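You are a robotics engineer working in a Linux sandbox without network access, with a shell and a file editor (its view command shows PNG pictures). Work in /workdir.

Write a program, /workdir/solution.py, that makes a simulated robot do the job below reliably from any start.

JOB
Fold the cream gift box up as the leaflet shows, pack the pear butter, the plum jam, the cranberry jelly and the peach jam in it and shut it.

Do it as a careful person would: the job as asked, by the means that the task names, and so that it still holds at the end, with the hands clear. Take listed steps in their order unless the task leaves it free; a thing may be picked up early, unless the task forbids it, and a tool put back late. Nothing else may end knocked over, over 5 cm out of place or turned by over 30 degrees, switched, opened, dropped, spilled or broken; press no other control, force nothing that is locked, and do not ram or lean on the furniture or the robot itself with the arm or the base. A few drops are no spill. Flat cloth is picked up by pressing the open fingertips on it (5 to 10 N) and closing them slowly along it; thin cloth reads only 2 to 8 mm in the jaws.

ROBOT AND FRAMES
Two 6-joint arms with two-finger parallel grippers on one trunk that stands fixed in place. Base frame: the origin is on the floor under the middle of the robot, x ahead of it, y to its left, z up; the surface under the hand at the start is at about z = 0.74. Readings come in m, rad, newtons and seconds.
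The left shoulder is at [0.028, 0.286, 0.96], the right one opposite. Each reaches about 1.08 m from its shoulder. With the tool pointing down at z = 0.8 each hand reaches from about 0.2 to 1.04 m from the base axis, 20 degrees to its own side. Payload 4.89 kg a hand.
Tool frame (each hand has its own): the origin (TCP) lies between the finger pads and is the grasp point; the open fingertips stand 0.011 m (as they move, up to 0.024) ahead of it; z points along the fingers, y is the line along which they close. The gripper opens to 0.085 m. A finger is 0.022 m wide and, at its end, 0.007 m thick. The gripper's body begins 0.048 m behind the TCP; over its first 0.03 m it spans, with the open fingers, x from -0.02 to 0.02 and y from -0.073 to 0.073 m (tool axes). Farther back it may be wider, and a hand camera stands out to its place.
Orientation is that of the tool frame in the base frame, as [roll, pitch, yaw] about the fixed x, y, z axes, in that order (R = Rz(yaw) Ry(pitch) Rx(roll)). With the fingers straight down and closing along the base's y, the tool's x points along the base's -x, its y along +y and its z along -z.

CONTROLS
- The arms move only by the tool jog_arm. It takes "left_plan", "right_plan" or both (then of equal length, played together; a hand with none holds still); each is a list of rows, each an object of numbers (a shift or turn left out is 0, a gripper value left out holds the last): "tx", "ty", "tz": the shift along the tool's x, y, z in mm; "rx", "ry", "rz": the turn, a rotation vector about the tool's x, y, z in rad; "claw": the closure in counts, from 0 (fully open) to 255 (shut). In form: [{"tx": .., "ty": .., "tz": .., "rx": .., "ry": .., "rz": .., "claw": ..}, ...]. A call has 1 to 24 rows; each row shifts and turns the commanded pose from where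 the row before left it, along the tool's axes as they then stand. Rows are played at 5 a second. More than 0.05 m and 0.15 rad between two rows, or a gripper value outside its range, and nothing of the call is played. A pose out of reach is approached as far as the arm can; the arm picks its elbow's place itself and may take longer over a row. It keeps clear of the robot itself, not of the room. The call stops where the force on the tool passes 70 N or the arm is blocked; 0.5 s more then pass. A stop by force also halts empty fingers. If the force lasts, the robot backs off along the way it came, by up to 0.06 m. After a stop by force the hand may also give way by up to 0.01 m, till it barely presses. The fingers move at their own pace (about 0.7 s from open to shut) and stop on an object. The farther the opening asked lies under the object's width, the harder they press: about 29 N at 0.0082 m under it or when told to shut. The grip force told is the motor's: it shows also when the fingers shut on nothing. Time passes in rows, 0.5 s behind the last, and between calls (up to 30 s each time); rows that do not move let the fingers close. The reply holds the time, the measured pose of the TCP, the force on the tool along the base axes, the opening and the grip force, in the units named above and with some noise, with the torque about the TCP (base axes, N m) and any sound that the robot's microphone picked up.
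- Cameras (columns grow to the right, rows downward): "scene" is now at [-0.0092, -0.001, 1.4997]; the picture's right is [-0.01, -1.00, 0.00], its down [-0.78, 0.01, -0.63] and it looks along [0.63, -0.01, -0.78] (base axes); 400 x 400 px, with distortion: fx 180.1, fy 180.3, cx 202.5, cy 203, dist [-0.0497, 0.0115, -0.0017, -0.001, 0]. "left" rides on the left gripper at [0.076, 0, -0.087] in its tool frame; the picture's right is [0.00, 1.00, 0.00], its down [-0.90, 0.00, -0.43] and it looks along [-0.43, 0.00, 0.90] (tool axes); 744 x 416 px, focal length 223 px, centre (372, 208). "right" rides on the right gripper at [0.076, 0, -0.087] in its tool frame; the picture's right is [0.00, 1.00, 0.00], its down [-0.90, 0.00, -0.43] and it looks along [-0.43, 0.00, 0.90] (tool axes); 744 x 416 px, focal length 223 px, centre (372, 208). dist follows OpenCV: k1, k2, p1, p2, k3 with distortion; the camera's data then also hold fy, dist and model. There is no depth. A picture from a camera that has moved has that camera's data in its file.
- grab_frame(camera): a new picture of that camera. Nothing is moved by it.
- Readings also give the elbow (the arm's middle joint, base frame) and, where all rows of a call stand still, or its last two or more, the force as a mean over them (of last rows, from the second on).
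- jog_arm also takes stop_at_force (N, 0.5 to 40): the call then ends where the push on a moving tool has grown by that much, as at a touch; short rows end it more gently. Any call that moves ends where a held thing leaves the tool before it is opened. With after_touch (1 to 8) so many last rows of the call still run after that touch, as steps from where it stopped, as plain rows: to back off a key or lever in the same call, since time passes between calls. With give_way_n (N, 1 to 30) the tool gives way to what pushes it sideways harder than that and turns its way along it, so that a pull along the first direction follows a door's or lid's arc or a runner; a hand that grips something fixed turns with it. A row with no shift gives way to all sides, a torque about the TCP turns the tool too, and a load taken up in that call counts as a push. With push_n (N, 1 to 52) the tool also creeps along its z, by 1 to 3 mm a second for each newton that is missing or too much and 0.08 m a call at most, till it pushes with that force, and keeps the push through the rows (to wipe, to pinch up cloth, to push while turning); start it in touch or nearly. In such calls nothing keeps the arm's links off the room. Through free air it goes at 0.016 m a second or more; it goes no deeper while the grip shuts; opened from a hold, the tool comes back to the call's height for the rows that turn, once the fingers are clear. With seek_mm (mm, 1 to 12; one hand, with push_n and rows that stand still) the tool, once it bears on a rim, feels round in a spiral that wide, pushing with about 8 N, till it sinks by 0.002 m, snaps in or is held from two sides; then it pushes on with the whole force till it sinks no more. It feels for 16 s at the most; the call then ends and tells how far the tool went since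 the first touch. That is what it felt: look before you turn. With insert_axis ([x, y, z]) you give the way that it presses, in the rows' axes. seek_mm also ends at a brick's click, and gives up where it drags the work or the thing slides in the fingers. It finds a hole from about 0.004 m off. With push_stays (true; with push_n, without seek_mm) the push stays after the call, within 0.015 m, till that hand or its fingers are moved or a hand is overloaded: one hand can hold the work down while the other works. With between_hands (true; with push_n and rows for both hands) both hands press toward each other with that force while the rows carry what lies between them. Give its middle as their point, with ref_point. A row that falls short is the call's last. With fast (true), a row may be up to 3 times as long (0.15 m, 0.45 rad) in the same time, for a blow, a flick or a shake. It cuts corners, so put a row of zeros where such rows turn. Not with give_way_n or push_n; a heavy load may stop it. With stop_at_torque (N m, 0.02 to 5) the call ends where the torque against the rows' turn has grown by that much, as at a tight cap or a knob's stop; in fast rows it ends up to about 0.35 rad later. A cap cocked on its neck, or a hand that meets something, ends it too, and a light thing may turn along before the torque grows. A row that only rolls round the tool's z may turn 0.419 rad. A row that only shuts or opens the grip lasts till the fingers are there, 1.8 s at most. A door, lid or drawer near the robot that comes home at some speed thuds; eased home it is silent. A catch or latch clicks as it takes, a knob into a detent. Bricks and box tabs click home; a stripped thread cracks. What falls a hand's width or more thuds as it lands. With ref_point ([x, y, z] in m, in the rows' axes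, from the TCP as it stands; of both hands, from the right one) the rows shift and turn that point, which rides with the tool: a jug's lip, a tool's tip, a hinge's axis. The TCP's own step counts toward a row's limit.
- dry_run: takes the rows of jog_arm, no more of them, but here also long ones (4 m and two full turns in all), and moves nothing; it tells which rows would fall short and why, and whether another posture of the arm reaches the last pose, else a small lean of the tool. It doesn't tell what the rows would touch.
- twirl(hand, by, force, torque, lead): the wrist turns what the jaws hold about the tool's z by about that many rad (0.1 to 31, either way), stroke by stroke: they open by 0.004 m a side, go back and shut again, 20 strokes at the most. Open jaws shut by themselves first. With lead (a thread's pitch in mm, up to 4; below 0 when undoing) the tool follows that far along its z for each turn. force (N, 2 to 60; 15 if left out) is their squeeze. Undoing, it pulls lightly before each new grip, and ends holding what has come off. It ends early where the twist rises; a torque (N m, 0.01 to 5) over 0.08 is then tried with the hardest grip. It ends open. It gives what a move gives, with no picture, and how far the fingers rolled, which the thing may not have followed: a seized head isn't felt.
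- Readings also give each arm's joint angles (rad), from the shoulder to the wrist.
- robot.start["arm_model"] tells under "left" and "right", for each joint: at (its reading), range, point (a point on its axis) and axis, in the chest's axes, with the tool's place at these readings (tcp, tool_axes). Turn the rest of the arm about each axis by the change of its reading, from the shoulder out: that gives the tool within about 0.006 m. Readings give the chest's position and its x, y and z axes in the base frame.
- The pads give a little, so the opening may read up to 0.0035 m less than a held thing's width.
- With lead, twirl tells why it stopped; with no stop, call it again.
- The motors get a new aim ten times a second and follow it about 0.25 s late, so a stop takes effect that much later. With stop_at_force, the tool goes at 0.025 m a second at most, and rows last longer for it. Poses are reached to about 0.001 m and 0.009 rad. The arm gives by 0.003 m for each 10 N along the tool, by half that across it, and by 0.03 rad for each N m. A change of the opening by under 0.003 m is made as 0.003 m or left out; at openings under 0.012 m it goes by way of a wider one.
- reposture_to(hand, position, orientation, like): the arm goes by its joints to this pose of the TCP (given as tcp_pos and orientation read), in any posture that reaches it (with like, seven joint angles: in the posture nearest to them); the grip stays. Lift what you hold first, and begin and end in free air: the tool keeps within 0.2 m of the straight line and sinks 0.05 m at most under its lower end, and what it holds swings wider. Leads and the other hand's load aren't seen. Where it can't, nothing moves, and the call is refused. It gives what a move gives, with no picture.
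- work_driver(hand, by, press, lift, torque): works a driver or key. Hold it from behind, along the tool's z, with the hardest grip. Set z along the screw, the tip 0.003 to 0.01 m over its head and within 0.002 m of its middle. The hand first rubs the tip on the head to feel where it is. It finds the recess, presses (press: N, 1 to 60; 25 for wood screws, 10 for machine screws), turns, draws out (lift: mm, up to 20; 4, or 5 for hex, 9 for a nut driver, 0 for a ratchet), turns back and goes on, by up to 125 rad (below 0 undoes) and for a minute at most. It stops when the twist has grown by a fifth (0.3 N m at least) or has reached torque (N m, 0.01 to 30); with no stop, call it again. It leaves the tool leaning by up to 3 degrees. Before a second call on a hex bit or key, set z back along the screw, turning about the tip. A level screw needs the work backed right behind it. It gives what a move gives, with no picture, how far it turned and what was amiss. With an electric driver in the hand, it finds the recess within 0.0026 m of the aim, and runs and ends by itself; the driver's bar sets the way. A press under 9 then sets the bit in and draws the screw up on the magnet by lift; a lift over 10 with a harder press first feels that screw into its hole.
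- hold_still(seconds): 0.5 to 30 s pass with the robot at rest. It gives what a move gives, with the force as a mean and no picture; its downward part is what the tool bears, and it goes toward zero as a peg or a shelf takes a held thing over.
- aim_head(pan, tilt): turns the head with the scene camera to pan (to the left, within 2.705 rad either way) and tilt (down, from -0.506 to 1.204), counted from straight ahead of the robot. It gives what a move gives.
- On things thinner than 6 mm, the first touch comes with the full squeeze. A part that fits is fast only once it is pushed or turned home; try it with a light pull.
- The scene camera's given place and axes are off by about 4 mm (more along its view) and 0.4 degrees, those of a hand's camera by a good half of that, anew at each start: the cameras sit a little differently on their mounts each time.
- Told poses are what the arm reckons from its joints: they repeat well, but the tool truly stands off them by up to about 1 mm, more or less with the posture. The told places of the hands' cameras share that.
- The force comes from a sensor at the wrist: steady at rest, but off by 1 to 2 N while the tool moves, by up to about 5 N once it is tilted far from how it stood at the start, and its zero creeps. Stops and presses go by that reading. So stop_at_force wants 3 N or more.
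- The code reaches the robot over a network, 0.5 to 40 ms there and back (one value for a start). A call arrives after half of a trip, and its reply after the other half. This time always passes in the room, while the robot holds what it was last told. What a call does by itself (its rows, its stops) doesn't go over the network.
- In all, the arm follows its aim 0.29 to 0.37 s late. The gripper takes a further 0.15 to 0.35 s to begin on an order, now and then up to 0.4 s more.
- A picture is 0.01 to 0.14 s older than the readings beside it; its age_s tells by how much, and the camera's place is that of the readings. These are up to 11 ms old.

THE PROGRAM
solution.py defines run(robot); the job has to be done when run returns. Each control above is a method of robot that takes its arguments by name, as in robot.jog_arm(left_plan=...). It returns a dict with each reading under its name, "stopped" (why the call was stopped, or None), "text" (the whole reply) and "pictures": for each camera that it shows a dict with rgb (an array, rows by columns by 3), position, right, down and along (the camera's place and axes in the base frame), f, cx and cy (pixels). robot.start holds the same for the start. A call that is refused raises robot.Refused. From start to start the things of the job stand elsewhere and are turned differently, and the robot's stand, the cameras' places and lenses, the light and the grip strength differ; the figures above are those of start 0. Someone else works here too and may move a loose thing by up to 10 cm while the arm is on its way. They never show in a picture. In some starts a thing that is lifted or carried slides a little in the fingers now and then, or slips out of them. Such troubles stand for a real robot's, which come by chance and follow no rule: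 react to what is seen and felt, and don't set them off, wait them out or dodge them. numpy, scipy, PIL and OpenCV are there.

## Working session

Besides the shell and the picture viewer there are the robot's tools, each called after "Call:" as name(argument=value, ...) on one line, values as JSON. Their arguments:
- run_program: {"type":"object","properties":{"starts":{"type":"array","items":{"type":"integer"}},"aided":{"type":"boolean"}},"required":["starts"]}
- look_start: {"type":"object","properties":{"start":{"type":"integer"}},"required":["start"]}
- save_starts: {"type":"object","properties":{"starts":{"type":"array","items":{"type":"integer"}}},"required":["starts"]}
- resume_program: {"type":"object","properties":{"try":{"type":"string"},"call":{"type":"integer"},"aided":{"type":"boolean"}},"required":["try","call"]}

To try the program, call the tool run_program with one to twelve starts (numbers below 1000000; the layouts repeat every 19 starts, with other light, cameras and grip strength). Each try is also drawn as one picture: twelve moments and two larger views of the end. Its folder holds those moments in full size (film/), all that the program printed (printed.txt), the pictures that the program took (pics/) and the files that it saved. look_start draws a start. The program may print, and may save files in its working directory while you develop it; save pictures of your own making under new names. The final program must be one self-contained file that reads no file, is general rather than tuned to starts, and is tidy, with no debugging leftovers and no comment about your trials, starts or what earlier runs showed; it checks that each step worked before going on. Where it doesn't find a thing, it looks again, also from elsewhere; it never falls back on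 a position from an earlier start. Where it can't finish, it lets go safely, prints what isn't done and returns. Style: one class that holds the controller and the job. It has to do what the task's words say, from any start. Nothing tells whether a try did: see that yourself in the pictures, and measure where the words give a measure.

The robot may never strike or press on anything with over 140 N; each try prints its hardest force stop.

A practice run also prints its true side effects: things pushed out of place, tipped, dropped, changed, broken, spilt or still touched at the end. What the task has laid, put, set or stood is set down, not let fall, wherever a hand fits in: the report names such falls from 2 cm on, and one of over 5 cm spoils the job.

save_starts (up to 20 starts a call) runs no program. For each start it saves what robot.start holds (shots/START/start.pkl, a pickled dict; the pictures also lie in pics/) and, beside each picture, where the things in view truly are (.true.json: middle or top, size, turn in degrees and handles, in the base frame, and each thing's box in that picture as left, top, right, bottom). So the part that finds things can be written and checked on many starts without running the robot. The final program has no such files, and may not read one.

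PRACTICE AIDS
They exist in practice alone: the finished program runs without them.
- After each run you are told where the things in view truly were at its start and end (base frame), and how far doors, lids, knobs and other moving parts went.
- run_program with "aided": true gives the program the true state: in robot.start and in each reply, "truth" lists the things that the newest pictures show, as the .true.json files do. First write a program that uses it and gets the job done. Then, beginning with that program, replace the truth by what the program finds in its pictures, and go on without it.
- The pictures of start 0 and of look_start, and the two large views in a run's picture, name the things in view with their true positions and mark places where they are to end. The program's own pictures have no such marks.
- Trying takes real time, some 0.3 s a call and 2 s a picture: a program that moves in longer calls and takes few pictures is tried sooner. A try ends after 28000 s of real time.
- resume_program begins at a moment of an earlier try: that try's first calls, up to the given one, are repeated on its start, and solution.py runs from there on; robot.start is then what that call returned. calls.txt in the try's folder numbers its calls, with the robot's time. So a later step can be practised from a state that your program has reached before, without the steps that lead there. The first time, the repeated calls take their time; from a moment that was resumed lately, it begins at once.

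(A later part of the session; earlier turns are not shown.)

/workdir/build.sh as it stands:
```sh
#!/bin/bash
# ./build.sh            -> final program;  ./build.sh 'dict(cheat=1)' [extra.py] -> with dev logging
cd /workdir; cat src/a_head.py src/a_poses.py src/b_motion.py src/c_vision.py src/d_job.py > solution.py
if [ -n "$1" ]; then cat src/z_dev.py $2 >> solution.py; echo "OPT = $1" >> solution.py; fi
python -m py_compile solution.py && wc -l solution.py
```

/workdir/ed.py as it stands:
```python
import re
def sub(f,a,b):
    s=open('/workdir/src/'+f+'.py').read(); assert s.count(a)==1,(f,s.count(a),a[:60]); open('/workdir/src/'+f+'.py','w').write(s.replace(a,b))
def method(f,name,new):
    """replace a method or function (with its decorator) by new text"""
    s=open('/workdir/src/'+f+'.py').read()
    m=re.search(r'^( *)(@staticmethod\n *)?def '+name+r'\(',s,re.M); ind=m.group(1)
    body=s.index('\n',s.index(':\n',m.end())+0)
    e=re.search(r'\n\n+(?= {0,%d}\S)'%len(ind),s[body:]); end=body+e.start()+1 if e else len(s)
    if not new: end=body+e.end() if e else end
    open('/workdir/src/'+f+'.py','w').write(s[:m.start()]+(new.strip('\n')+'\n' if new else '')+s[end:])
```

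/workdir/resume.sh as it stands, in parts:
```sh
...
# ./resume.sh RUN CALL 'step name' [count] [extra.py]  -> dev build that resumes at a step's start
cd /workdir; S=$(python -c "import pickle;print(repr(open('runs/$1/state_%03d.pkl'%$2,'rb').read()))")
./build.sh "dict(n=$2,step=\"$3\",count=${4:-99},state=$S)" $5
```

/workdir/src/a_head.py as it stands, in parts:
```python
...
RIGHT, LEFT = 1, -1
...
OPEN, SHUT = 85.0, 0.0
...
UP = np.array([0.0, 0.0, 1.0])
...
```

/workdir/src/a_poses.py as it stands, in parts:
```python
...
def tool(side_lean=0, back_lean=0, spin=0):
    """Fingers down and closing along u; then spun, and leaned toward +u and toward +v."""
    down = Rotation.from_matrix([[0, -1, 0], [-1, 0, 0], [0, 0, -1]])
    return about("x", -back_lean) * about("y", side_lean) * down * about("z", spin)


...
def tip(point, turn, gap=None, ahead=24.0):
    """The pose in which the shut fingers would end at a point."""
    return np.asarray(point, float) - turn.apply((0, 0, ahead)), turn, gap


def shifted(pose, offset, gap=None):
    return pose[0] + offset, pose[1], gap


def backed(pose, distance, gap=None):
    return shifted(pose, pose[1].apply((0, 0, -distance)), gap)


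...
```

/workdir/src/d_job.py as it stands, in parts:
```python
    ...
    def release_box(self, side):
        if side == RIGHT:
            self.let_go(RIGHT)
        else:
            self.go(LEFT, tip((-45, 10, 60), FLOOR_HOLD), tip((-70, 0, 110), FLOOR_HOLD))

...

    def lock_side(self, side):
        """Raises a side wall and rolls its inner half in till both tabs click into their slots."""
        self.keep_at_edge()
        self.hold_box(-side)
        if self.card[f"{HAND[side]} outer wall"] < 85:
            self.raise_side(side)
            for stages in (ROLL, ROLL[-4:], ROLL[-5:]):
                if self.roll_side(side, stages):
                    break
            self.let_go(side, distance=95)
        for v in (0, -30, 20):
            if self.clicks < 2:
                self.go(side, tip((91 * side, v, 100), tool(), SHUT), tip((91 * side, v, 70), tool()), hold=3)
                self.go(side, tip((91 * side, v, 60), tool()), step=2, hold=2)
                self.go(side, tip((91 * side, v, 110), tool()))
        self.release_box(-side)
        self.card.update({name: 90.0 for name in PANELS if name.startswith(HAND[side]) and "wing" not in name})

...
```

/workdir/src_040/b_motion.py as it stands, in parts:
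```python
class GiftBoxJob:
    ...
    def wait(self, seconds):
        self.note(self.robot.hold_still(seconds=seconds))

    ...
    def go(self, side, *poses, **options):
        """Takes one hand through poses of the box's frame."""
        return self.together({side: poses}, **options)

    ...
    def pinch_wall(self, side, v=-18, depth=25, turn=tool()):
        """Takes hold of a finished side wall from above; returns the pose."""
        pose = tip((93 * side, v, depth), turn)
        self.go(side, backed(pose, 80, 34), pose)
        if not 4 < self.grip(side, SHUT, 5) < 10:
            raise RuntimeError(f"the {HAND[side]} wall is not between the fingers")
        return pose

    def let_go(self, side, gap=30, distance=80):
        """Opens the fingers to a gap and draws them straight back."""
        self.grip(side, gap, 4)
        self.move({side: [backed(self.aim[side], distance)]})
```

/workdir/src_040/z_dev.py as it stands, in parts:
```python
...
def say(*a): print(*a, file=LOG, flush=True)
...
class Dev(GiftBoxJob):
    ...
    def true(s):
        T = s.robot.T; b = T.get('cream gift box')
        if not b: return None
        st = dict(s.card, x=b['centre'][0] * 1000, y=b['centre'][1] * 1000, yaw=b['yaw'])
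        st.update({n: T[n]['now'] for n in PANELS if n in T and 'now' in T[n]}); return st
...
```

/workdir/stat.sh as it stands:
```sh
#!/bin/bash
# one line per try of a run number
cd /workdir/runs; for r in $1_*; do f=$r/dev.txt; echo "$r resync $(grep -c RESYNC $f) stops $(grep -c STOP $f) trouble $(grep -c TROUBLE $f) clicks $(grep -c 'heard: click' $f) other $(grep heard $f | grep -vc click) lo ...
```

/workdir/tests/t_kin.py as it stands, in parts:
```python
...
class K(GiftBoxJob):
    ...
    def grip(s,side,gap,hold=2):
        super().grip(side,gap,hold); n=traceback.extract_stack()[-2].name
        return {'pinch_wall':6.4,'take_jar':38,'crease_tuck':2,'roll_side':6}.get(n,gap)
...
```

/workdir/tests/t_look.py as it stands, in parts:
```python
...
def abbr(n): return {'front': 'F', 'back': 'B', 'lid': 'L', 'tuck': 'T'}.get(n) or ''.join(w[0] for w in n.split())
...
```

```bash
cd /workdir && for r in runs/04[013]_*; do n=$(grep "STEP from.*lock_side (-1" $r/dev.txt | head -1 | sed 's/.*from \([0-9]*\).*/\1/'); e=$(grep "STEP from.*lock_side (-1" $r/dev.txt | head -1 | sed 's/^\[\([0-9]*\)\].*/\1/'); echo "== $r $n $e"; awk -F'[][]' -v a=$((n+19)) -v b=$((e-2)) '$2>=a && $2<=b' $r/dev.txt | grep -E "lwt|liw|click" | sed 's/| box.*//' | cut -c1-130 | tail -6; done 2>/dev/null | head -170
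```

```text
== runs/040_start11 242 268
[261] 587s     l[-86.8 -17.5  13.1] F[-3.4 -0.4  2.9] g21.3 e1.9/7 | liw=60 
[262] 588s     l[-89.8 -18.2  13.9] F[-1.4  0.8  1.4] g16.7 e1.1/7 | lwt=89 liw=79 
  [263] heard: click, click
[263] 590s     l[-93.8 -17.5  12.6] F[-3.5  0.2  2.8] g6.5 e1.3/10 | lwt=87 liw=93 
== runs/040_start12 241 272
[262] 581s     l[-85.1 -17.1  13.2] F[-2.2  0.6  2.7] g21.1 e2.2/8 | liw=59 
[263] 583s     l[-90.8 -17.3  13.8] F[-3.6  0.1  2.9] g12.6 e1.6/5 | lwt=79 liw=94 
[264] 584s     l[-92.4 -17.4  13.8] F[-1.2  0.4  5.3] g6.3 e2.4/3 | lwt=76 liw=104 
[266] 589s     l[-93.1 -17.6  13.8] F[ 0.6  0.4 -0.1] g28.5 e0.0/3 | lwt=83 liw=96 
  [269] heard: click, click
[269] 594s     l[-91.    0.4  63.7] F[ 0.4 -1.3  8.7] g0.0 e3.7/3 | lwt=89 liw=91 
== runs/040_start13 256 287
[277] 590s     l[-85.8 -17.4  13.2] F[-1.9  1.6  4.5] g21.2 e1.9/9 | liw=59 
[278] 591s     l[-89.6 -17.8  14.1] F[-0.7  0.4  3. ] g14.8 e1.3/5 | lwt=85 liw=86 
[279] 592s     l[-93.4 -18.1  13.7] F[-0.8  0.5  6.1] g6.5 e2.2/3 | lwt=77 liw=103 
[281] 597s     l[-93.8 -18.1  13.8] F[1.  0.3 0.4] g28.1 e0.0/4 | lwt=83 liw=96 
  [284] heard: click, click
[284] 602s     l[-90.7  -0.   63.6] F[0.1 1.2 7.4] g0.0 e3.6/6 | lwt=89 liw=91 
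== runs/040_start7 233 259
[253] 558s     r[ 93.2 -17.9  25.3] F[ 1.6 -1.2 -0.2] g6.4 e0.3/8 | lwt=87 liw=93 
  [255] heard: click, click
== runs/041_start14 255 286
[274] 599s     l[-86.1 -17.1  14.1] F[-1.2  0.9  3.6] g20.8 e2.9/10 | liw=59 
[275] 600s     l[-90.  -17.2  15.3] F[-1.2  0.8  3.6] g14.9 e2.6/10 | lwt=85 liw=86 
[277] 604s     r[ 93.5 -17.8  25.8] F[ 2.6 -0.6  0.9] g6.5 e0.9/4 | liw=94 
[279] 607s     l[-93.8 -17.8  12.2] F[-3.5  0.4  0. ] g6.5 e1.0/3 | lwt=87 
[280] 609s     l[-92.5 -18.   11.3] F[ 0.5 -0.  -0.6] g28.1 e0.6/3 | liw=92 
  [283] heard: click, click
== runs/041_start15 240 266
[259] 585s     r[ 93.1 -18.2  24.6] F[2.7 0.4 0.2] g6.5 e0.5/7 | lwt=79 liw=95 
  [261] heard: click, click
[261] 587s     l[-93.9 -17.6  12.6] F[-2.1  1.   2.5] g6.5 e1.4/5 | lwt=88 liw=93 
== runs/041_start16 233 262
[253] 573s     l[-88.7 -17.4  14.6] F[ 2.4 -0.1  3.3] g18.8 e2.1/16 | lwt=98 liw=67 
[254] 574s     l[-90.3 -17.4  15.3] F[ 6.2 -1.1  6.4] g17.2 e4.5/14 | lwt=91 liw=76 
[255] 577s     l[-93.3 -17.4  15.1] F[-3.1  1.6  7.2] g6.4 e3.6/7 | lwt=75 liw=105 
[256] 580s     l[-93.6 -17.4  15.2] F[ 0.6 -0.1 -0.4] g28.0 e0.0/7 | lwt=83 liw=96 
  [259] heard: click, click
[259] 585s     l[-90.7   0.1  63.5] F[ 1.8 -3.6  8.9] g0.0 e3.5/6 | lwt=89 liw=91 
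== runs/041_start17 255 284
[274] 595s     l[-86.2 -17.7  12.7] F[-1.3 -0.9  3.2] g21.3 e1.4/2 | liw=60 
[275] 596s     l[-89.4 -18.1  13.2] F[-0.  -0.4  2. ] g15.6 e0.6/2 | lwt=87 liw=82 
[276] 597s     l[-93.5 -17.8  13.3] F[-1.2 -0.2  5.1] g6.5 e1.8/2 | lwt=73 liw=108 
[278] 602s     l[-93.9 -17.8  13.4] F[-0.  -0.6  0.1] g28.1 e2.1/2 | lwt=82 liw=97 
  [281] heard: click, click
[281] 607s     l[-90.4   0.4  63.4] F[-0.2 -2.2  7.2] g0.0 e3.5/4 | lwt=88 liw=91 
== runs/041_start18 221 248
[240] 561s     l[-94.3 -16.7  13.6] F[ 0.4 -1.2  7.5] g6.3 e2.6/5 | lwt=77 liw=104 
[242] 566s     l[-94.4 -16.6  13.6] F[-0.7  0.4  0.6] g28.4 e0.0/8 | lwt=83 liw=96 
  [245] heard: click, click
[245] 571s     l[-90.9   0.1  63.3] F[-0.5 -4.2 10.4] g0.0 e3.3/6 | lwt=88 liw=91 
== runs/041_start19  
== runs/041_start20 227 257
[248] 556s     r[ 93.7 -18.2  24.8] F[-1.4 -0.2  1.3] g6.2 e0.6/6 | liw=47 
[250] 558s     l[-86.7 -17.1  13.2] F[ 0.5 -0.5  4.4] g21.1 e2.2/4 | liw=59 
[251] 559s     l[-88.9 -17.1  13.7] F[ 2.9 -0.4  4.2] g19.1 e1.5/8 | lwt=99 liw=66 
[252] 561s     l[-94.1 -17.6  13.7] F[ 0.7 -0.3  6.2] g6.2 e2.4/5 | lwt=81 liw=99 
  [253] heard: click, click
[253] 564s     l[-94.  -17.6  12.7] F[-0.1  0.3  4.4] g6.2 e1.5/5 | lwt=88 liw=92 
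== runs/041_start21 226 250
[245] 553s     l[-92.9 -16.4  13.5] F[ 2.4 -1.4  5.4] g6.4 e2.4/5 | liw=94 
  [246] heard: click, click
[246] 559s     l[-93.  -16.2  13.3] F[ 2.  -1.2  5.1] g6.4 e2.4/6 | lwt=88 liw=92 
== runs/043_start19 246 272
  [265] heard: click, click
[266] 596s     r[ 93.4 -18.1  24.9] F[-0.7  1.1 -0.2] g6.4 e0.5/6 | lwt=88 liw=92 
== runs/043_start22 239 269
[258] 568s     r[ 93.9 -18.   25.4] F[4.4 0.4 0.2] g6.2 e0.8/5 | liw=48 
[260] 571s     l[-85.7 -17.6  13.5] F[-2.9 -1.   3.9] g20.7 e2.2/4 | liw=59 
[261] 574s     l[-90.1 -17.8  14. ] F[-3.7  0.1  2.8] g15.2 e1.2/3 | lwt=85 liw=85 
[263] 576s     r[ 93.9 -17.9  25.5] F[ 2.6  0.7 -0.4] g6.2 e1.0/4 | liw=94 
[264] 577s     l[-93.7 -17.8  11.8] F[-2.8  0.5 -0.1] g6.6 e0.7/2 | lwt=87 
  [266] heard: click, click
== runs/043_start23 227 256
[247] 565s     r[ 93.1 -18.   25.5] F[0.8 0.  2.3] g6.5 e0.5/6 | lwt=85 liw=95 
[248] 567s     l[-94.4 -18.   11.2] F[-2.3 -0.1 -1.1] g6.5 e1.4/5 | lwt=87 liw=93 
  [253] heard: click, click
[253] 581s     l[-90.8   0.   63.5] F[ 0.6 -1.1  8.5] g0.0 e3.5/3 | lwt=89 liw=91 
== runs/043_start24 237 266
[257] 576s     l[-89.7 -18.3  13.8] F[0.  0.3 3.4] g15.2 e1.0/5 | lwt=85 liw=85 
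[258] 578s     l[-93.7 -18.3  13.4] F[0.1 0.3 5. ] g6.4 e1.9/7 | lwt=79 liw=102 
[259] 585s     l[-93.7 -18.3  13.1] F[0.  0.3 4.2] g6.4 e1.6/7 | lwt=82 liw=98 
[260] 587s     l[-93.9 -18.3  13.1] F[0.2 0.3 0.1] g28.0 e1.7/8 | lwt=84 liw=95 
  [263] heard: click, click
[263] 592s     l[-90.3   0.   63.6] F[-0.1 -1.9  9.8] g0.0 e3.7/4 | lwt=89 liw=91 
== runs/043_start25 214 240
[233] 548s     r[ 93.5 -18.3  25.2] F[-0.3 -0.5  0.4] g6.5 e0.6/4 | lwt=85 liw=95 
[235] 550s     l[-92.5 -18.4  11.5] F[-0.2 -0.1  0.3] g15.2 e0.6/3 | lwt=88 liw=92 
  [236] heard: click, click
== runs/043_start27 232 267
[251] 571s     l[-85.6 -17.1  13.8] F[ 0.4 -0.1  4.2] g20.8 e2.6/6 | liw=59 
[252] 573s     l[-90.8 -17.7  12.7] F[-1.9 -0.1  2.2] g10.8 e0.9/3 | lwt=74 liw=104 
[255] 583s     l[-93.3 -17.8  12.6] F[1.1 0.  0.9] g28.4 e1.1/3 | liw=106 
== runs/043_start28 239 268
[258] 567s     l[-86.2 -17.5  12.8] F[-2.4  2.3  1.6] g21.2 e1.5/3 | liw=59 
[259] 568s     l[-89.4 -18.   13.2] F[-0.5  1.2  1.7] g17.3 e0.5/8 | lwt=91 liw=76 
[260] 570s     l[-93.6 -18.   13.5] F[-3.4  0.8  5.7] g6.4 e2.0/8 | lwt=76 liw=104 
[262] 574s     l[-93.9 -18.1  13.5] F[-0.5  0.2 -0.8] g28.3 e2.1/8 | lwt=83 liw=96 
  [265] heard: click, click
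[265] 579s     l[-90.8  -0.3  63.2] F[-0.5 -0.3  8.8] g0.0 e3.2/5 | lwt=89 liw=90 
== runs/043_start29 255 284
[275] 595s     r[ 93.  -18.5  25.5] F[0.2 0.7 0. ] g6.4 e0.8/4 | lwt=85 liw=95 
[278] 600s     l[-93.1 -18.1  11.3] F[-0.9  0.4 -0.2] g28.2 e0.3/5 | lwt=87 liw=93 
  [281] heard: click, click
[281] 605s     l[-90.5  -0.1  63.8] F[-1.1 -2.1  8.5] g0.0 e3.8/3 | lwt=89 liw=91 
== runs/043_start34 263 287
[282] 601s     l[-93.4 -17.3  13.3] F[1.9 0.7 3.8] g6.5 e1.8/10 | lwt=85 liw=95 
[283] 607s     l[-93.6 -17.3  13.1] F[1.2 0.6 3.3] g6.5 e1.7/10 | lwt=88 liw=93 
  [284] heard: click, click
== runs/043_start35 234 265
[256] 580s     l[-89.7 -17.4  13.4] F[0.2 0.4 3.1] g15.2 e0.9/4 | lwt=85 liw=85 
[257] 582s     l[-93.6 -17.7  13.1] F[-1.3  0.8  4.4] g6.3 e1.6/3 | lwt=79 liw=101 
[258] 589s     l[-93.8 -17.7  12.9] F[-1.7  0.8  4.1] g6.3 e1.5/3 | lwt=82 liw=98 
[259] 592s     l[-93.9 -17.7  12.9] F[ 0.1  0.3 -0.1] g28.1 e1.6/3 | lwt=84 liw=95 
  [262] heard: click, click
[262] 597s     l[-90.7   0.4  63.3] F[-0.6 -1.4  6.8] g0.0 e3.3/3 | lwt=88 liw=91 
```

```bash
cd /workdir && python -c "
from PIL import Image
a=Image.open('runs/043_start27/pics/312_left.png'); b=Image.open('runs/043_start27/pics/313_right.png')
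W=Image.new('RGB',(1488,1664))
W.paste(a.resize((1488,832),Image.LANCZOS),(0,0)); W.paste(b.resize((1488,832),Image.LANCZOS),(0,832)); W.save('view/a.png')"
```

```text
(no output)
```

View /workdir/view/a.png

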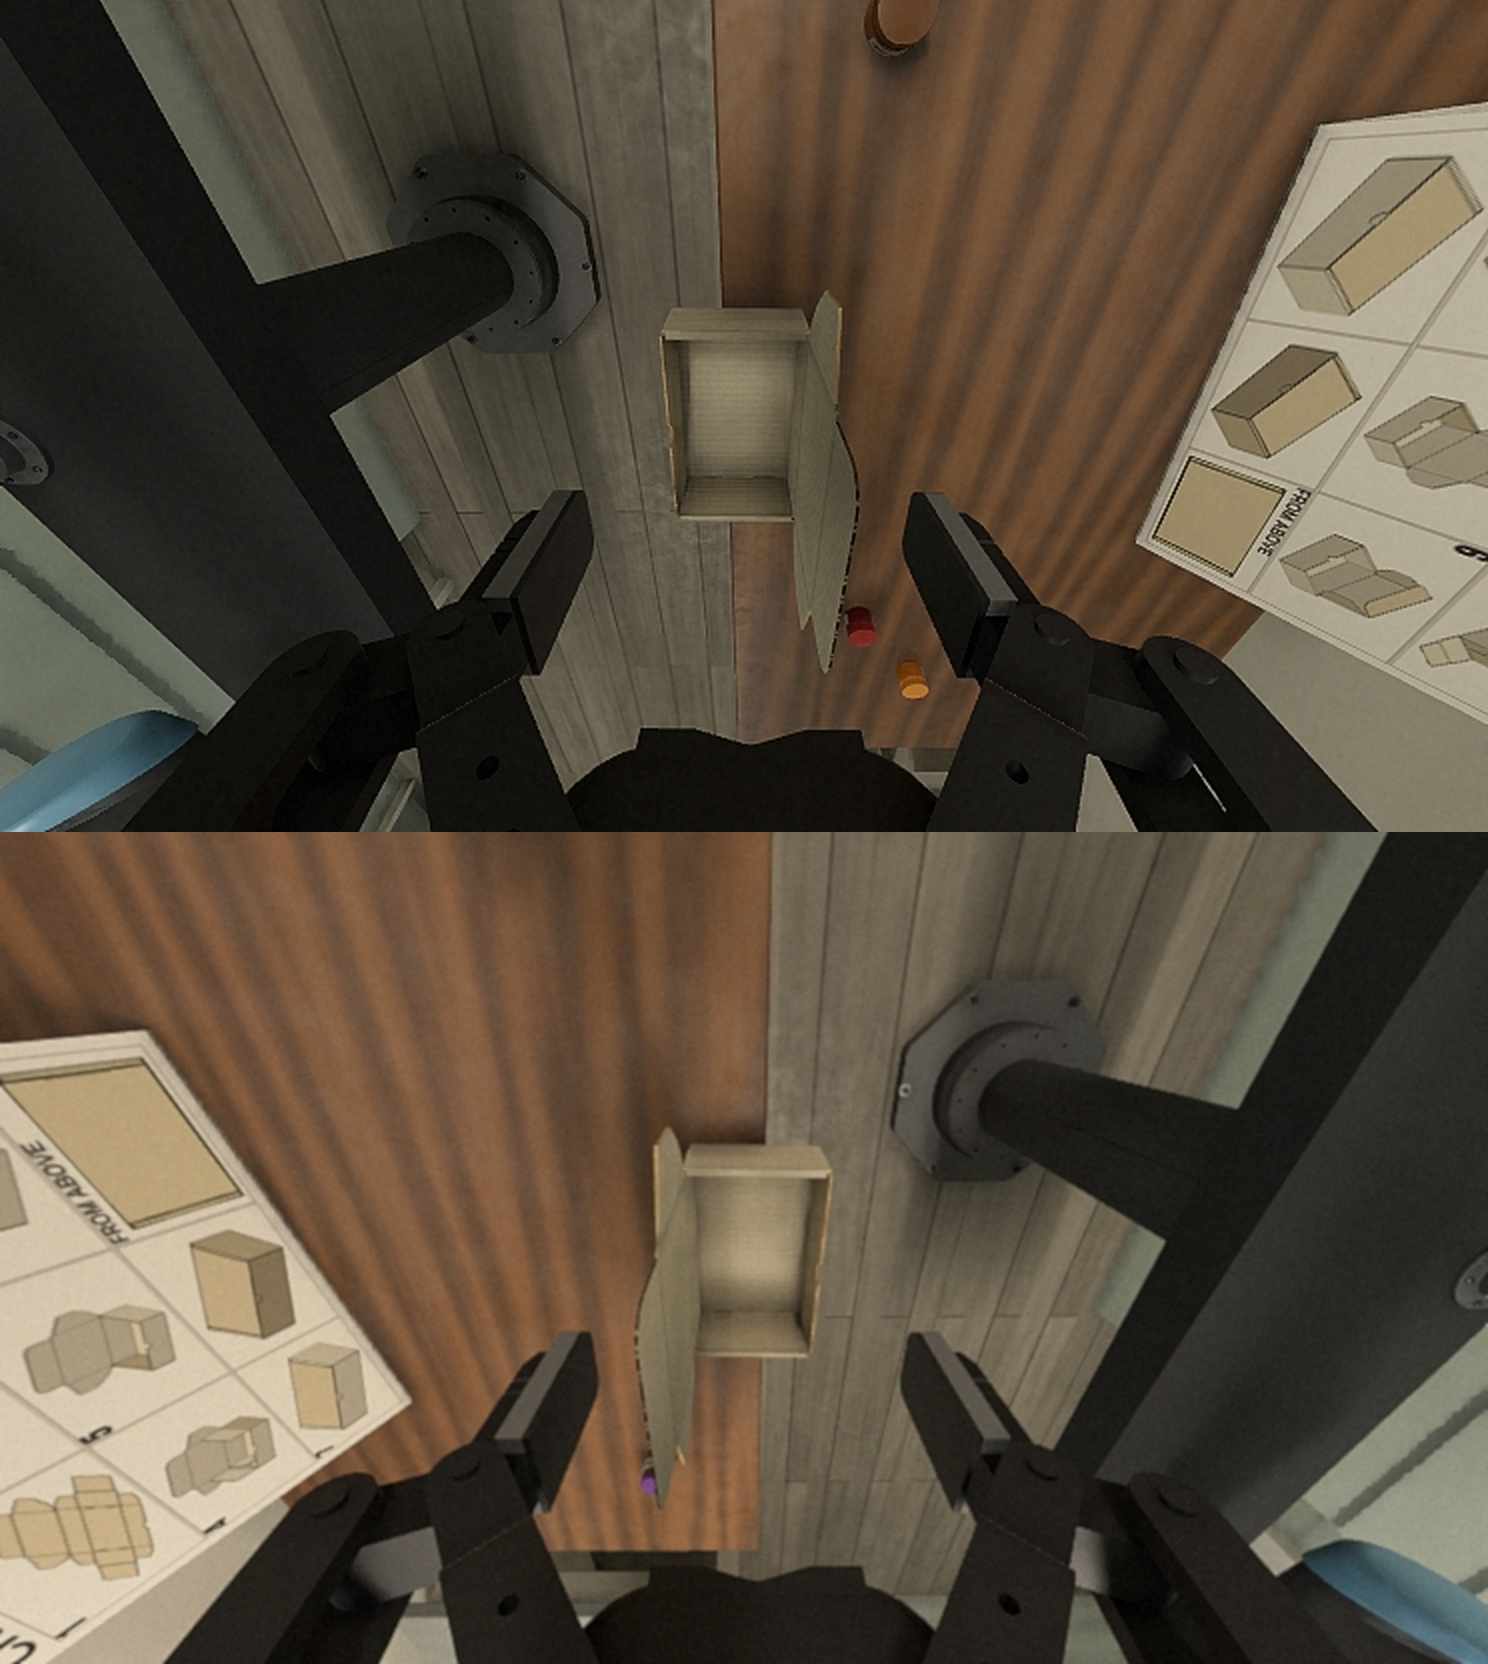

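```bash
cd /workdir && cat > res2.sh <<'EOF'
#!/bin/bash
# ./res2.sh RUN STATECALL CALL extra.py  -> dev build that runs main(j) from any call, with the state of an earlier step
cd /workdir; S=$(python -c "import pickle;print(repr(open('runs/$1/state_%03d.pkl'%$2,'rb').read()))")
./build.sh "dict(n=$3,step='shut the lid',main=main,state=$S)" $4
EOF
chmod +x res2.sh
cat > exp2/p27.py <<'EOF'
def main(j):
    def ang(): t = j.true(); say('   ANG', {abbr(n): t[n] for n in t if n.startswith('left') or n in ('front', 'back')}, j.clicks)
    j.wait(0.5); ang(); say({k: v for k, v in j.robot.T['left inner wall'].items()})
    side = LEFT
    for u in (91, 86):
        j.go(side, tip((u * side, 0, 100), tool(), SHUT), tip((u * side, 0, 70), tool()), hold=3)
        for w in (62, 58, 55, 52):
            j.go(side, tip((u * side, 0, w), tool()), step=2, hold=2); ang()
            if j.clicks >= 2: break
        j.go(side, tip((u * side, 0, 100), tool())); ang()
        if j.clicks >= 2: break
EOF
./res2.sh 043_start27 232 256 exp2/p27.py; sed -n 268,280p runs/043_start27/calls.txt | cut -c1-150; head -3 runs/043_start27/calls.txt | cut -c1-200; tail -1 runs/043_start27/calls.txt | cut -c1-100
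```

```text
1377 solution.py
268 603.9 s jog_arm
269 607.4 s jog_arm
270 607.4 s grab_frame
271 607.4 s grab_frame
272 611.6 s jog_arm
273 613.4 s jog_arm
274 615.9 s jog_arm
275 618.3 s jog_arm
276 620.4 s jog_arm
277 621.5 s jog_arm
278 623.1 s jog_arm
279 625.2 s jog_arm
280 626.2 s jog_arm
1 1.9 s jog_arm
2 1.9 s grab_frame
3 1.9 s grab_frame
344 740.9 s jog_arm
```

Call:
resume_program(try="043_start27", call=256, aided=true)

```text
start 27: the program ran to its end; ended at 603 s after 13 calls; force stops 0; side effects: gift mailer right side is still touched; gift mailer right inner is still touched; picture: runs/044_start27/film.png
truly, at the start (base frame, m): cream gift box middle [0.755, -0.08, 0.741], turned -127.0 degrees; pear butter middle [0.69, 0.292, 0.758], turned 21.0 degrees; cream gift box inside top [0.758, -0.082, 0.742], turned -127.0 degrees; plum jam middle [0.712, 0.359, 0.758], turned 68.0 degrees; cranberry jelly middle [0.841, -0.232, 0.76], turned -46.0 degrees; peach jam middle [0.83, -0.449, 0.758], turned 55.0 degrees; cream gift box right wall top middle [0.659, -0.208, 0.741], turned to -0.0 degrees (shut 90.0, open 0.0); cream gift box right inner wall middle [0.639, -0.234, 0.741], turned to -0.0 degrees (shut 90.0, open 0.0); cream gift box right back ear middle [0.752, -0.225, 0.741], turned to 0.0 degrees (shut 90.0, open 0.0); cream gift box right outer wall middle [0.679, -0.181, 0.741], turned to 0.0 degrees (shut 90.0, open 0.0); cream gift box right lid wing middle [0.828, -0.273, 0.741], turned to 0.0 degrees (shut 90.0, open 0.0); cream gift box right front ear middle [0.616, -0.123, 0.741], turned to 0.0 degrees (shut 90.0, open 0.0); cream gift box back wall middle [0.825, -0.132, 0.741], turned to -0.0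 degrees (shut 90.0, open 0.0); cream gift box lid middle [0.893, -0.183, 0.741], turned to 0.0 degrees (shut 90.0, open 0.0); cream gift box front wall middle [0.686, -0.028, 0.741], turned to 0.0 degrees (shut 90.0, open 0.0); cream gift box tuck flap middle [0.959, -0.233, 0.741], turned to 0.0 degrees (shut 90.0, open 0.0)
truly, at the end (base frame, m): cream gift box middle [0.581, 0.003, 0.741], turned -90.0 degrees; pear butter middle [0.69, 0.292, 0.758], turned 21.0 degrees; cream gift box inside top [0.585, 0.003, 0.742], turned -90.0 degrees; plum jam middle [0.712, 0.359, 0.758], turned 68.0 degrees; cranberry jelly middle [0.739, -0.325, 0.758], turned -45.0 degrees; peach jam middle [0.83, -0.449, 0.758], turned 55.0 degrees; cream gift box right front ear middle [0.548, -0.091, 0.771], turned to 89.5 degrees (shut 90.0, open 0.0); cream gift box right wall top middle [0.58, -0.091, 0.803], turned to 89.3 degrees (shut 90.0, open 0.0); cream gift box right inner wall middle [0.58, -0.089, 0.773], turned to 91.2 degrees (shut 90.0, open 0.0); cream gift box right outer wall middle [0.58, -0.093, 0.772], turned to 89.9 degrees (shut 90.0, open 0.0); cream gift box right back ear middle [0.611, -0.091, 0.77], turned to 89.5 degrees (shut 90.0, open 0.0); cream gift box left wall top middle [0.582, 0.097, 0.804], turned to 73.4 degrees (shut 90.0, open 0.0); cream gift box left lid wing middle [0.637, 0.113, 0.859], turned to 0.0 degrees (shut 90.0, open 0.0); cream gift box left inner wall middle [0.582, 0.093, 0.774], turned to 105.1 degrees (shut 90.0, open 0.0); cream gift box left outer wall middle [0.582, 0.099, 0.772], turned to 89.7 degrees (shut 90.0, open 0.0); cream gift box left front ear middle [0.55, 0.097, 0.771], turned to 89.5 degrees (shut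 90.0, open 0.0)
truly, parts that move: cream gift box right wall top turns from 90 (shut) to 0 (open) degrees: -0 at the start, -0 to 103.6 on the way, 89.3 at the end; cream gift box right inner wall turns from 90 (shut) to 0 (open) degrees: -0 at the start, -0 to 100.7 on the way, 91.2 at the end; cream gift box right back ear turns from 90 (shut) to 0 (open) degrees: 0 at the start, -27.6 to 154.1 on the way, 89.5 at the end; cream gift box right outer wall turns from 90 (shut) to 0 (open) degrees: 0 at the start, -0.1 to 90.4 on the way, 89.9 at the end; cream gift box right lid wing turns from 90 (shut) to 0 (open) degrees: 0 at the start, 0 to 0 on the way, 0 at the end; cream gift box right front ear turns from 90 (shut) to 0 (open) degrees: 0 at the start, -27.7 to 148.1 on the way, 89.5 at the end; cream gift box back wall turns from 90 (shut) to 0 (open) degrees: -0 at the start, -0.9 to 152.5 on the way, 90.4 at the end; cream gift box lid turns from 90 (shut) to 0 (open) degrees: 0 at the start, -0.6 to 5.9 on the way, -0.5 at the end
```

```bash
cd /workdir && cut -c1-260 runs/044_start27/dev.txt
```

```text
   ANG {'F': np.float64(89.2883230630289), 'B': np.float64(90.51344459289476), 'lfe': 89.5, 'lbe': np.float64(87.77944364743766), 'low': 89.7, 'lwt': 73.2, 'liw': 105.6, 'lw': 0.0} 0
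{'name': 'cream gift box left inner wall', 'centre': [0.582, 0.093, 0.774], 'handles': [[0.582, 0.093, 0.751]], 'moves': 'turns', 'axis': [1.0, -0.01, 0.0], 'pivot': [0.582, 0.094, 0.804], 'now': 105.6, 'shut_open': [90.0, 0.0]}
[258] 587s     l[-91.7   0.   69.7] F[0.9 0.  0.6] g0.0 e0.8/6 | lfe=90 low=90 lwt=73 liw=106 | box [-0.5  0.1] -0.4
[259] 589s     l[-91.3  -0.1  64.2] F[ 0.8 -0.7  6.7] g0.0 e2.2/4 | lbe=90 | box [-0.5  0.1] -0.4
   ANG {'F': np.float64(89.2883230630289), 'B': np.float64(90.51344459289476), 'lfe': 89.5, 'lbe': 89.5, 'low': 89.7, 'lwt': 73.5, 'liw': 105.2, 'lw': 0.0} 0
[260] 590s     l[-91.2  -0.1  64. ] F[-0.1 -3.6 16.5] g0.0 e6.0/4 |  | box [-0.5  0.1] -0.4
   ANG {'F': np.float64(89.2883230630289), 'B': np.float64(90.51344459289476), 'lfe': 89.5, 'lbe': 89.5, 'low': 89.8, 'lwt': 73.8, 'liw': 104.9, 'lw': 0.0} 0
[261] 592s     l[-90.9   0.   63.9] F[-0.4 -4.8 21.8] g0.0 e8.9/4 |  | box [-0.5  0.1] -0.4
   ANG {'F': np.float64(89.2883230630289), 'B': np.float64(90.51344459289476), 'lfe': 89.6, 'lbe': 89.6, 'low': 90.0, 'lwt': 73.7, 'liw': 105.0, 'lw': 0.0} 0
[262] 593s     l[-90.7   0.1  64. ] F[-1.2 -6.2 27.9] g0.0 e12.0/4 |  | box [-0.5  0.1] -0.4
   ANG {'F': np.float64(89.2883230630289), 'B': np.float64(90.51344459289476), 'lfe': 90.0, 'lbe': 90.0, 'low': 90.4, 'lwt': 73.4, 'liw': 105.2, 'lw': 0.0} 0
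[263] 594s     l[-91.6   0.3  99.7] F[1.1 0.2 0.8] g0.0 e0.8/6 |  | box [-0.5  0.1] -0.4
   ANG {'F': np.float64(89.2883230630289), 'B': np.float64(90.51344459289476), 'lfe': 89.5, 'lbe': 90.0, 'low': 89.7, 'lwt': 73.3, 'liw': 105.3, 'lw': 0.0} 0
[264] 596s     l[-86.7  -0.   69.2] F[1.1 0.4 0.6] g0.0 e1.1/5 |  | box [-0.5  0.1] -0.4
[265] 598s     l[-86.5  -0.2  63.1] F[1.3 0.1 4.3] g0.0 e1.3/4 | liw=104 | box [-0.5  0.1] -0.4
   ANG {'F': np.float64(89.2883230630289), 'B': np.float64(90.51344459289476), 'lfe': 89.5, 'lbe': 89.5, 'low': 89.7, 'lwt': 74.2, 'liw': 104.3, 'lw': 0.0} 0
[266] 599s     l[-85.2  -0.2  58.9] F[ 4.  -0.2  4.3] g0.0 e1.1/7 |  | box [-0.5  0.1] -0.4
   ANG {'F': np.float64(89.2883230630289), 'B': np.float64(90.51344459289476), 'lfe': 89.5, 'lbe': 89.5, 'low': 89.7, 'lwt': 74.2, 'liw': 104.3, 'lw': 0.0} 0
[267] 601s     l[-85.2  -0.2  58.9] F[ 3.1 -1.6  9.9] g0.0 e4.0/6 |  | box [-0.5  0.1] -0.4
   ANG {'F': np.float64(89.2883230630289), 'B': np.float64(90.51344459289476), 'lfe': 89.5, 'lbe': 89.5, 'low': 89.7, 'lwt': 74.2, 'liw': 104.3, 'lw': 0.0} 0
[268] 602s     l[-85.3  -0.2  58.8] F[ 2.4 -3.2 16.8] g0.0 e6.8/4 |  | box [-0.5  0.1] -0.4
   ANG {'F': np.float64(89.2883230630289), 'B': np.float64(90.51344459289476), 'lfe': 89.5, 'lbe': 89.5, 'low': 89.7, 'lwt': 74.2, 'liw': 104.3, 'lw': 0.0} 0
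[269] 603s     l[-86.4  -0.3  99.8] F[1.3 0.  0.4] g0.0 e0.7/7 |  | box [-0.5  0.1] 0.6
   ANG {'F': np.float64(89.2883230630289), 'B': np.float64(90.51344459289476), 'lfe': 89.5, 'lbe': 89.5, 'low': 89.7, 'lwt': 73.4, 'liw': 105.1, 'lw': 0.0} 0
```

```bash
cd /workdir && cat > exp2/p27.py <<'EOF'
def main(j):
    def ang(): t = j.true(); say('   ANG', {abbr(n): round(float(t[n]), 1) for n in t if n.startswith('left')}, j.clicks, j.reading['left_grip_force'])
    j.wait(0.5); ang()
    side = LEFT
    for v, depth in ((-18, 12), (20, 8), (0, 30)):
        pose = j.pinch_wall(side, v, depth); ang()
        j.go(side, shifted(pose, -2 * UP), hold=3); ang()
        j.grip(side, 30, 4); ang()
        j.go(side, backed(pose, 90))
        if j.clicks >= 2: break
        j.go(side, tip((91 * side, 0, 100), tool(), SHUT), tip((91 * side, 0, 70), tool()), hold=3)
        j.go(side, tip((91 * side, 0, 60), tool()), step=2, hold=2); ang()
        j.go(side, tip((91 * side, 0, 100), tool()))
        if j.clicks >= 2: break
EOF
./res2.sh 043_start27 232 256 exp2/p27.py
```

```text
1380 solution.py
```

Call:
resume_program(try="043_start27", call=256, aided=true)

```text
start 27: the program ran to its end; ended at 598 s after 9 calls; force stops 0; side effects: gift mailer right side is still touched; gift mailer right inner is still touched; picture: runs/045_start27/film.png
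truly, at the start (base frame, m): cream gift box middle [0.755, -0.08, 0.741], turned -127.0 degrees; pear butter middle [0.69, 0.292, 0.758], turned 21.0 degrees; cream gift box inside top [0.758, -0.082, 0.742], turned -127.0 degrees; plum jam middle [0.712, 0.359, 0.758], turned 68.0 degrees; cranberry jelly middle [0.841, -0.232, 0.76], turned -46.0 degrees; peach jam middle [0.83, -0.449, 0.758], turned 55.0 degrees; cream gift box right wall top middle [0.659, -0.208, 0.741], turned to -0.0 degrees (shut 90.0, open 0.0); cream gift box right inner wall middle [0.639, -0.234, 0.741], turned to -0.0 degrees (shut 90.0, open 0.0); cream gift box right back ear middle [0.752, -0.225, 0.741], turned to 0.0 degrees (shut 90.0, open 0.0); cream gift box right outer wall middle [0.679, -0.181, 0.741], turned to 0.0 degrees (shut 90.0, open 0.0); cream gift box right lid wing middle [0.828, -0.273, 0.741], turned to 0.0 degrees (shut 90.0, open 0.0); cream gift box right front ear middle [0.616, -0.123, 0.741], turned to 0.0 degrees (shut 90.0, open 0.0); cream gift box back wall middle [0.825, -0.132, 0.741], turned to -0.0 degrees (shut 90.0, open 0.0); cream gift box lid middle [0.893, -0.183, 0.741], turned to 0.0 degrees (shut 90.0, open 0.0); cream gift box front wall middle [0.686, -0.028, 0.741], turned to 0.0 degrees (shut 90.0, open 0.0); cream gift box tuck flap middle [0.959, -0.233, 0.741], turned to 0.0 degrees (shut 90.0, open 0.0)
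truly, at the end (base frame, m): cream gift box middle [0.581, 0.003, 0.741], turned -91.0 degrees; pear butter middle [0.69, 0.292, 0.758], turned 21.0 degrees; cream gift box inside top [0.585, 0.003, 0.742], turned -91.0 degrees; plum jam middle [0.712, 0.359, 0.758], turned 68.0 degrees; cranberry jelly middle [0.739, -0.325, 0.758], turned -45.0 degrees; peach jam middle [0.83, -0.449, 0.758], turned 55.0 degrees; cream gift box right front ear middle [0.548, -0.091, 0.771], turned to 89.6 degrees (shut 90.0, open 0.0); cream gift box right wall top middle [0.58, -0.091, 0.803], turned to 89.2 degrees (shut 90.0, open 0.0); cream gift box right inner wall middle [0.58, -0.089, 0.773], turned to 91.2 degrees (shut 90.0, open 0.0); cream gift box right outer wall middle [0.58, -0.093, 0.772], turned to 90.0 degrees (shut 90.0, open 0.0); cream gift box right back ear middle [0.611, -0.091, 0.77], turned to 89.6 degrees (shut 90.0, open 0.0); cream gift box left lid wing middle [0.638, 0.113, 0.859], turned to 0.0 degrees (shut 90.0, open 0.0); cream gift box left wall top middle [0.582, 0.096, 0.803], turned to 89.1 degrees (shut 90.0, open 0.0); cream gift box left inner wall middle [0.582, 0.093, 0.773], turned to 90.3 degrees (shut 90.0, open 0.0); cream gift box left outer wall middle [0.582, 0.099, 0.772], turned to 89.6 degrees (shut 90.0, open 0.0); cream gift box left front ear middle [0.55, 0.096, 0.771], turned to 89.5 degrees (shut 90.0, open 0.0)
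truly, parts that move: cream gift box right wall top turns from 90 (shut) to 0 (open) degrees: -0 at the start, -0 to 89.2 on the way, 89.2 at the end; cream gift box right inner wall turns from 90 (shut) to 0 (open) degrees: -0 at the start, -0 to 91.3 on the way, 91.2 at the end; cream gift box right back ear turns from 90 (shut) to 0 (open) degrees: 0 at the start, 0 to 89.6 on the way, 89.6 at the end; cream gift box right outer wall turns from 90 (shut) to 0 (open) degrees: 0 at the start, 0 to 90.1 on the way, 90 at the end; cream gift box right lid wing turns from 90 (shut) to 0 (open) degrees: 0 at the start, 0 to 0 on the way, 0 at the end; cream gift box right front ear turns from 90 (shut) to 0 (open) degrees: 0 at the start, 0 to 89.6 on the way, 89.6 at the end; cream gift box back wall turns from 90 (shut) to 0 (open) degrees: -0 at the start, -0 to -0 on the way, -0 at the end; cream gift box lid turns from 90 (shut) to 0 (open) degrees: 0 at the start, 0 to 0 on the way, 0 at the end
```

```bash
cd /workdir && cut -c1-160 runs/045_start27/dev.txt
```

```text
   ANG {'lfe': 89.5, 'lbe': 87.8, 'low': 89.7, 'lwt': 73.2, 'liw': 105.6, 'lw': 0.0} 0 0.2
[258] 586s     l[-93.1 -18.5  11.5] F[ 1.2 -0.1  0.9] g31.3 e0.7/4 | lfe=90 lbe=90 low=90 lwt=73 liw=106 | box [-0.5  0.1] -0.4
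[259] 589s     l[-93.7 -18.7  11.4] F[-1.6  0.4  0.8] g6.5 e1.1/3 |  | box [0.5 0.1] -0.4
   ANG {'lfe': 89.5, 'lbe': 89.5, 'low': 89.8, 'lwt': 74.1, 'liw': 106.2, 'lw': 0.0} 0 24.0
[260] 590s     l[-93.6 -19.1  11.3] F[0.3 0.2 3.4] g6.5 e1.8/3 |  | box [0.5 0.1] -0.4
   ANG {'lfe': 89.5, 'lbe': 89.5, 'low': 89.8, 'lwt': 74.2, 'liw': 106.1, 'lw': 0.0} 0 23.7
[261] 593s     l[-93.7 -18.7   9.2] F[0.5 0.3 0.9] g28.4 e1.2/3 | lwt=81 liw=98 | box [0.5 0.1] -0.4
   ANG {'lfe': 89.5, 'lbe': 89.5, 'low': 89.6, 'lwt': 81.2, 'liw': 98.1, 'lw': 0.0} 0 0.1
[262] 594s     l[-93.8 -18.6 101.7] F[ 1.4 -0.2  0.6] g28.4 e1.1/4 |  | box [0.5 0.1] -0.4
[263] 596s     l[-91.6  -0.6  69.2] F[ 1.3 -0.2  0.6] g0.0 e1.2/4 |  | box [-0.5  0.1] -0.4
  [264] heard: click, click
[264] 598s     l[-91.1  -0.5  63.4] F[ 1.1 -1.6  9. ] g0.0 e3.4/4 | lwt=89 liw=90 | box [-0.5  0.1] -0.4
   ANG {'lfe': 89.5, 'lbe': 89.5, 'low': 89.8, 'lwt': 89.1, 'liw': 90.3, 'lw': 0.0} 2 18.1
[265] 598s     l[-91.4   0.4  99.9] F[ 0.6 -0.5  0.7] g0.0 e0.6/4 |  | box [-0.5  0.1] -0.4
```

```bash
cd /workdir && python - <<'EOF'
from ed import *
sub('src/d_job.py', '''        for v in (0, -30, 20):
            if self.clicks < 2:
                self.go(side, tip((91 * side, v, 100), tool(), SHUT), tip((91 * side, v, 70), tool()), hold=3)
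                self.go(side, tip((91 * side, v, 60), tool()), step=2, hold=2)
                self.go(side, tip((91 * side, v, 110), tool()))
        self.release_box(-side)
''', '''        self.seat_tabs(side)
        self.release_box(-side)
''')
sub('src/d_job.py', '''    def lock_side(self, side):
''', '''    def seat_tabs(self, side):
        """Presses on a rolled wall till its tabs click; if they don't, squeezes its foot over the slots again."""
        top = tip((91 * side, 0, 60), tool())
        for _ in range(3):
            if self.clicks < 2:
                self.go(side, shifted(top, 40 * UP, SHUT), shifted(top, 10 * UP), hold=3)
                self.go(side, top, step=2, hold=2)
                self.go(side, shifted(top, 50 * UP))
            if self.clicks < 2:
                self.pinch_wall(side, depth=12)
                self.let_go(side, distance=95)

    def lock_side(self, side):
''')
EOF
n=$(grep TROUBLE runs/043_start29/dev.txt | head -1 | sed 's/^\[\([0-9]*\)\].*/\1/'); awk -F'[][]' -v a=$((n-14)) -v b=$((n+22)) '$2>=a && $2<=b' runs/043_start29/dev.txt | sed 's/|.*//' | cut -c1-170; echo; grep -E "LOOK" runs/043_start22/dev.txt | tail -2 | cut -c1-150; ./stat.sh 043 | sed 's/resync.*L=/L=/'; ./stat.sh 041 | sed 's/resync.*L=/L=/'
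```

```text
[0] 0s STEP from 0: clear_work_place  -> None 
[1] 2s     l[623.9 220.  376.5] F[0.3 0.  0.3] g85.1 e0.3/2 r[ 623.5 -220.4  376.5] F[ 0.5 -0.1 -0.5] g85.1 e0.7/4 
[4] 5s     l[739.7 249.7 376.2] F[-0.3  0.2  0.1] g85.1 e0.5/5 r[ 739.5 -250.3  375.8] F[-0.1  0.   0.2] g85.1 e0.7/4 
  [6] match 0.83 748 64 -27 edge None
[6] 5s JARS True pear [664. 288.] e[-1.  1.] plum [781. 411.] e[1. 0.] cran [ 706. -195.] e[0. 1.] peac [ 832. -258.] e[0. 3.] score  
[6] 5s STEP from 0: work_place_is_clear  -> False 
[7] 10s     l[-221.2  138.   155.4] F[-0.2  0.9  1.1] g85.1 e0.9/4 
[8] 12s     l[-185.8  156.1   61.3] F[-0.6  1.3  0.7] g85.1 e1.4/4 
[9] 12s JARS False pear [664. 288.] e[-38. -77.] score  
[9] TROUBLE RuntimeError('the pear butter was not gripped')
[10] 13s     l[-186.1  155.9   61.6] F[-0.3  1.3  0.4] g85.1 e0.4/0 
[11] 15s     l[-220.9  138.1  153.3] F[ 0.1  0.7 -0.4] g85.1 e0.4/3 
[12] 16s     l[-221.1  138.   227.6] F[-0.2  0.8 -0.1] g85.1 e0.6/0 
[13] 16s     r[ 141.2 -277.8  375.9] F[ 0.1 -0.3  0.1] g85.1 e0.3/0 
[13] 16s STEP from 6: clear_work_place  -> None 
[14] 20s     l[-181.9   82.4  377. ] F[ 0.2  0.5 -0.1] g85.1 e0.7/6 r[  25.3 -305.4  376.5] F[ 0.1 -0.5 -0.1] g85.1 e0.3/6 
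[17] 23s     l[-93.9 163.5 376.1] F[ 0.4  0.8 -0.6] g85.1 e0.3/2 r[ 141.7 -277.2  376.2] F[0.1 0.  0. ] g85.1 e0.5/4 
  [19] match 0.84 748 64 -27 edge (np.float64(570.0), np.float64(0.0))
[19] 23s JARS True pear [703. 366.] e[1. 1.] plum [781. 411.] e[1. 0.] cran [ 709. -195.] e[3. 1.] peac [ 832. -258.] e[0. 3.] score  
[19] 23s STEP from 13: work_place_is_clear  -> False 
[20] 28s     r[  45.4 -266.6  155.8] F[ 0.2 -0.4  0. ] g85.1 e0.7/9 
[21] 30s     r[  81.5 -248.3   61.7] F[-0.2 -0.3  0.1] g85.1 e1.6/8 
[23] 31s     r[  81.2 -248.5   50.5] F[ 0.3 -1.   0. ] g59.2 e1.2/8 
[24] 34s     r[  93.7 -242.5   17.8] F[ 0.  -0.9  0.2] g59.2 e1.7/8 
[25] 35s     r[  93.6 -242.5   18.1] F[ 0.3 -0.8  0.5] g37.8 e1.6/8 
[26] 37s     r[ 137.2 -332.4   32.1] F[ 0.4 -0.6 -0.9] g37.8 e1.6/8 
[27] 38s     r[ 137.  -332.3   31.9] F[ 0.  -0.4 -1. ] g37.8 e1.5/8 
[28] 41s     r[ 137.3 -332.1   17.8] F[ 1.  -0.5  2. ] g37.8 e2.5/9 
[29] 42s     r[ 136.4 -332.7   16.9] F[ 0.3 -0.8  0. ] g44.5 e1.5/9 
[30] 44s     r[ 136.1 -332.7   61.4] F[ 0.4 -0.3 -0.4] g44.5 e1.0/9 
[31] 45s     r[  98.5 -352.7  162.2] F[ 0.7 -0.5 -1. ] g44.5 e1.0/10 

[412] 869s LOOK 0.87 at 699 7 -89.6 moved 2.5 L=89(91) T=40(89) lw=89(89) rw=92(88) B=92(91) F=87(89) |  | box [ 0.8 -1.9] -0.4
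[425] 906s LOOK 0.91 at 698 6 -89.8 moved 0.6 L=90(91) T=92(89) lw=92(89) rw=92(88) B=92(91) F=87(89) |  | box [ 1.4 -1.4] -0.2
043_start19 L=90(91) T=76(89) lw=92(89) rw=92(88) B=
043_start22 L=90(91) T=92(89) lw=92(89) rw=92(88) B=
043_start23 L=90(91) T=82(89) lw=92(89) rw=92(88) B=
043_start24 L=89(91) T=75(89) lw=94(89) rw=92(88) B=
043_start25 L=88(91) T=83(89) lw=93(89) rw=91(88) B=
043_start27 resync 6 stops 3 trouble 0 clicks 1 other 0 look 0.90 fail 5  
043_start28 L=89(91) T=71(89) lw=92(89) rw=92(88) B=
043_start29 L=90(91) T=86(89) lw=92(89) rw=92(88) B=
043_start34 L=89(91) T=75(89) lw=92(89) rw=92(88) B=
043_start35 L=90(91) T=81(89) lw=96(89) rw=92(88) B=
041_start14 L=89(91) T=82(89) lw=93(89) rw=92(88) B=
041_start15 L=90(91) T=75(89) lw=92(89) rw=92(88) B=
041_start16 L=90(91) T=82(89) lw=89(89) rw=92(88) B=
041_start17 L=89(91) T=79(89) lw=92(89) rw=92(88) B=
041_start18 L=89(91) T=82(89) lw=78(89) rw=92(88) B=
041_start19 resync 0 stops 0 trouble 4 clicks 0 other 0 look  fail 0  
041_start20 L=88(91) T=80(89) lw=78(89) rw=92(88) B=
041_start21 L=91(91) T=80(89) lw=92(89) rw=92(88) B=Traceback (most recent call last):
  File "<stdin>", line 2, in <module>
  File "/workdir/ed.py", line 3, in sub
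    s=open('/workdir/src/'+f+'.py').read(); assert s.count(a)==1,(f,s.count(a),a[:60]); open('/workdir/src/'+f+'.py','w').write(s.replace(a,b))
      ~~~~^^^^^^^^^^^^^^^^^^^^^^^^^
FileNotFoundError: [Errno 2] No such file or directory: '/workdir/src/src/d_job.py.py'
```

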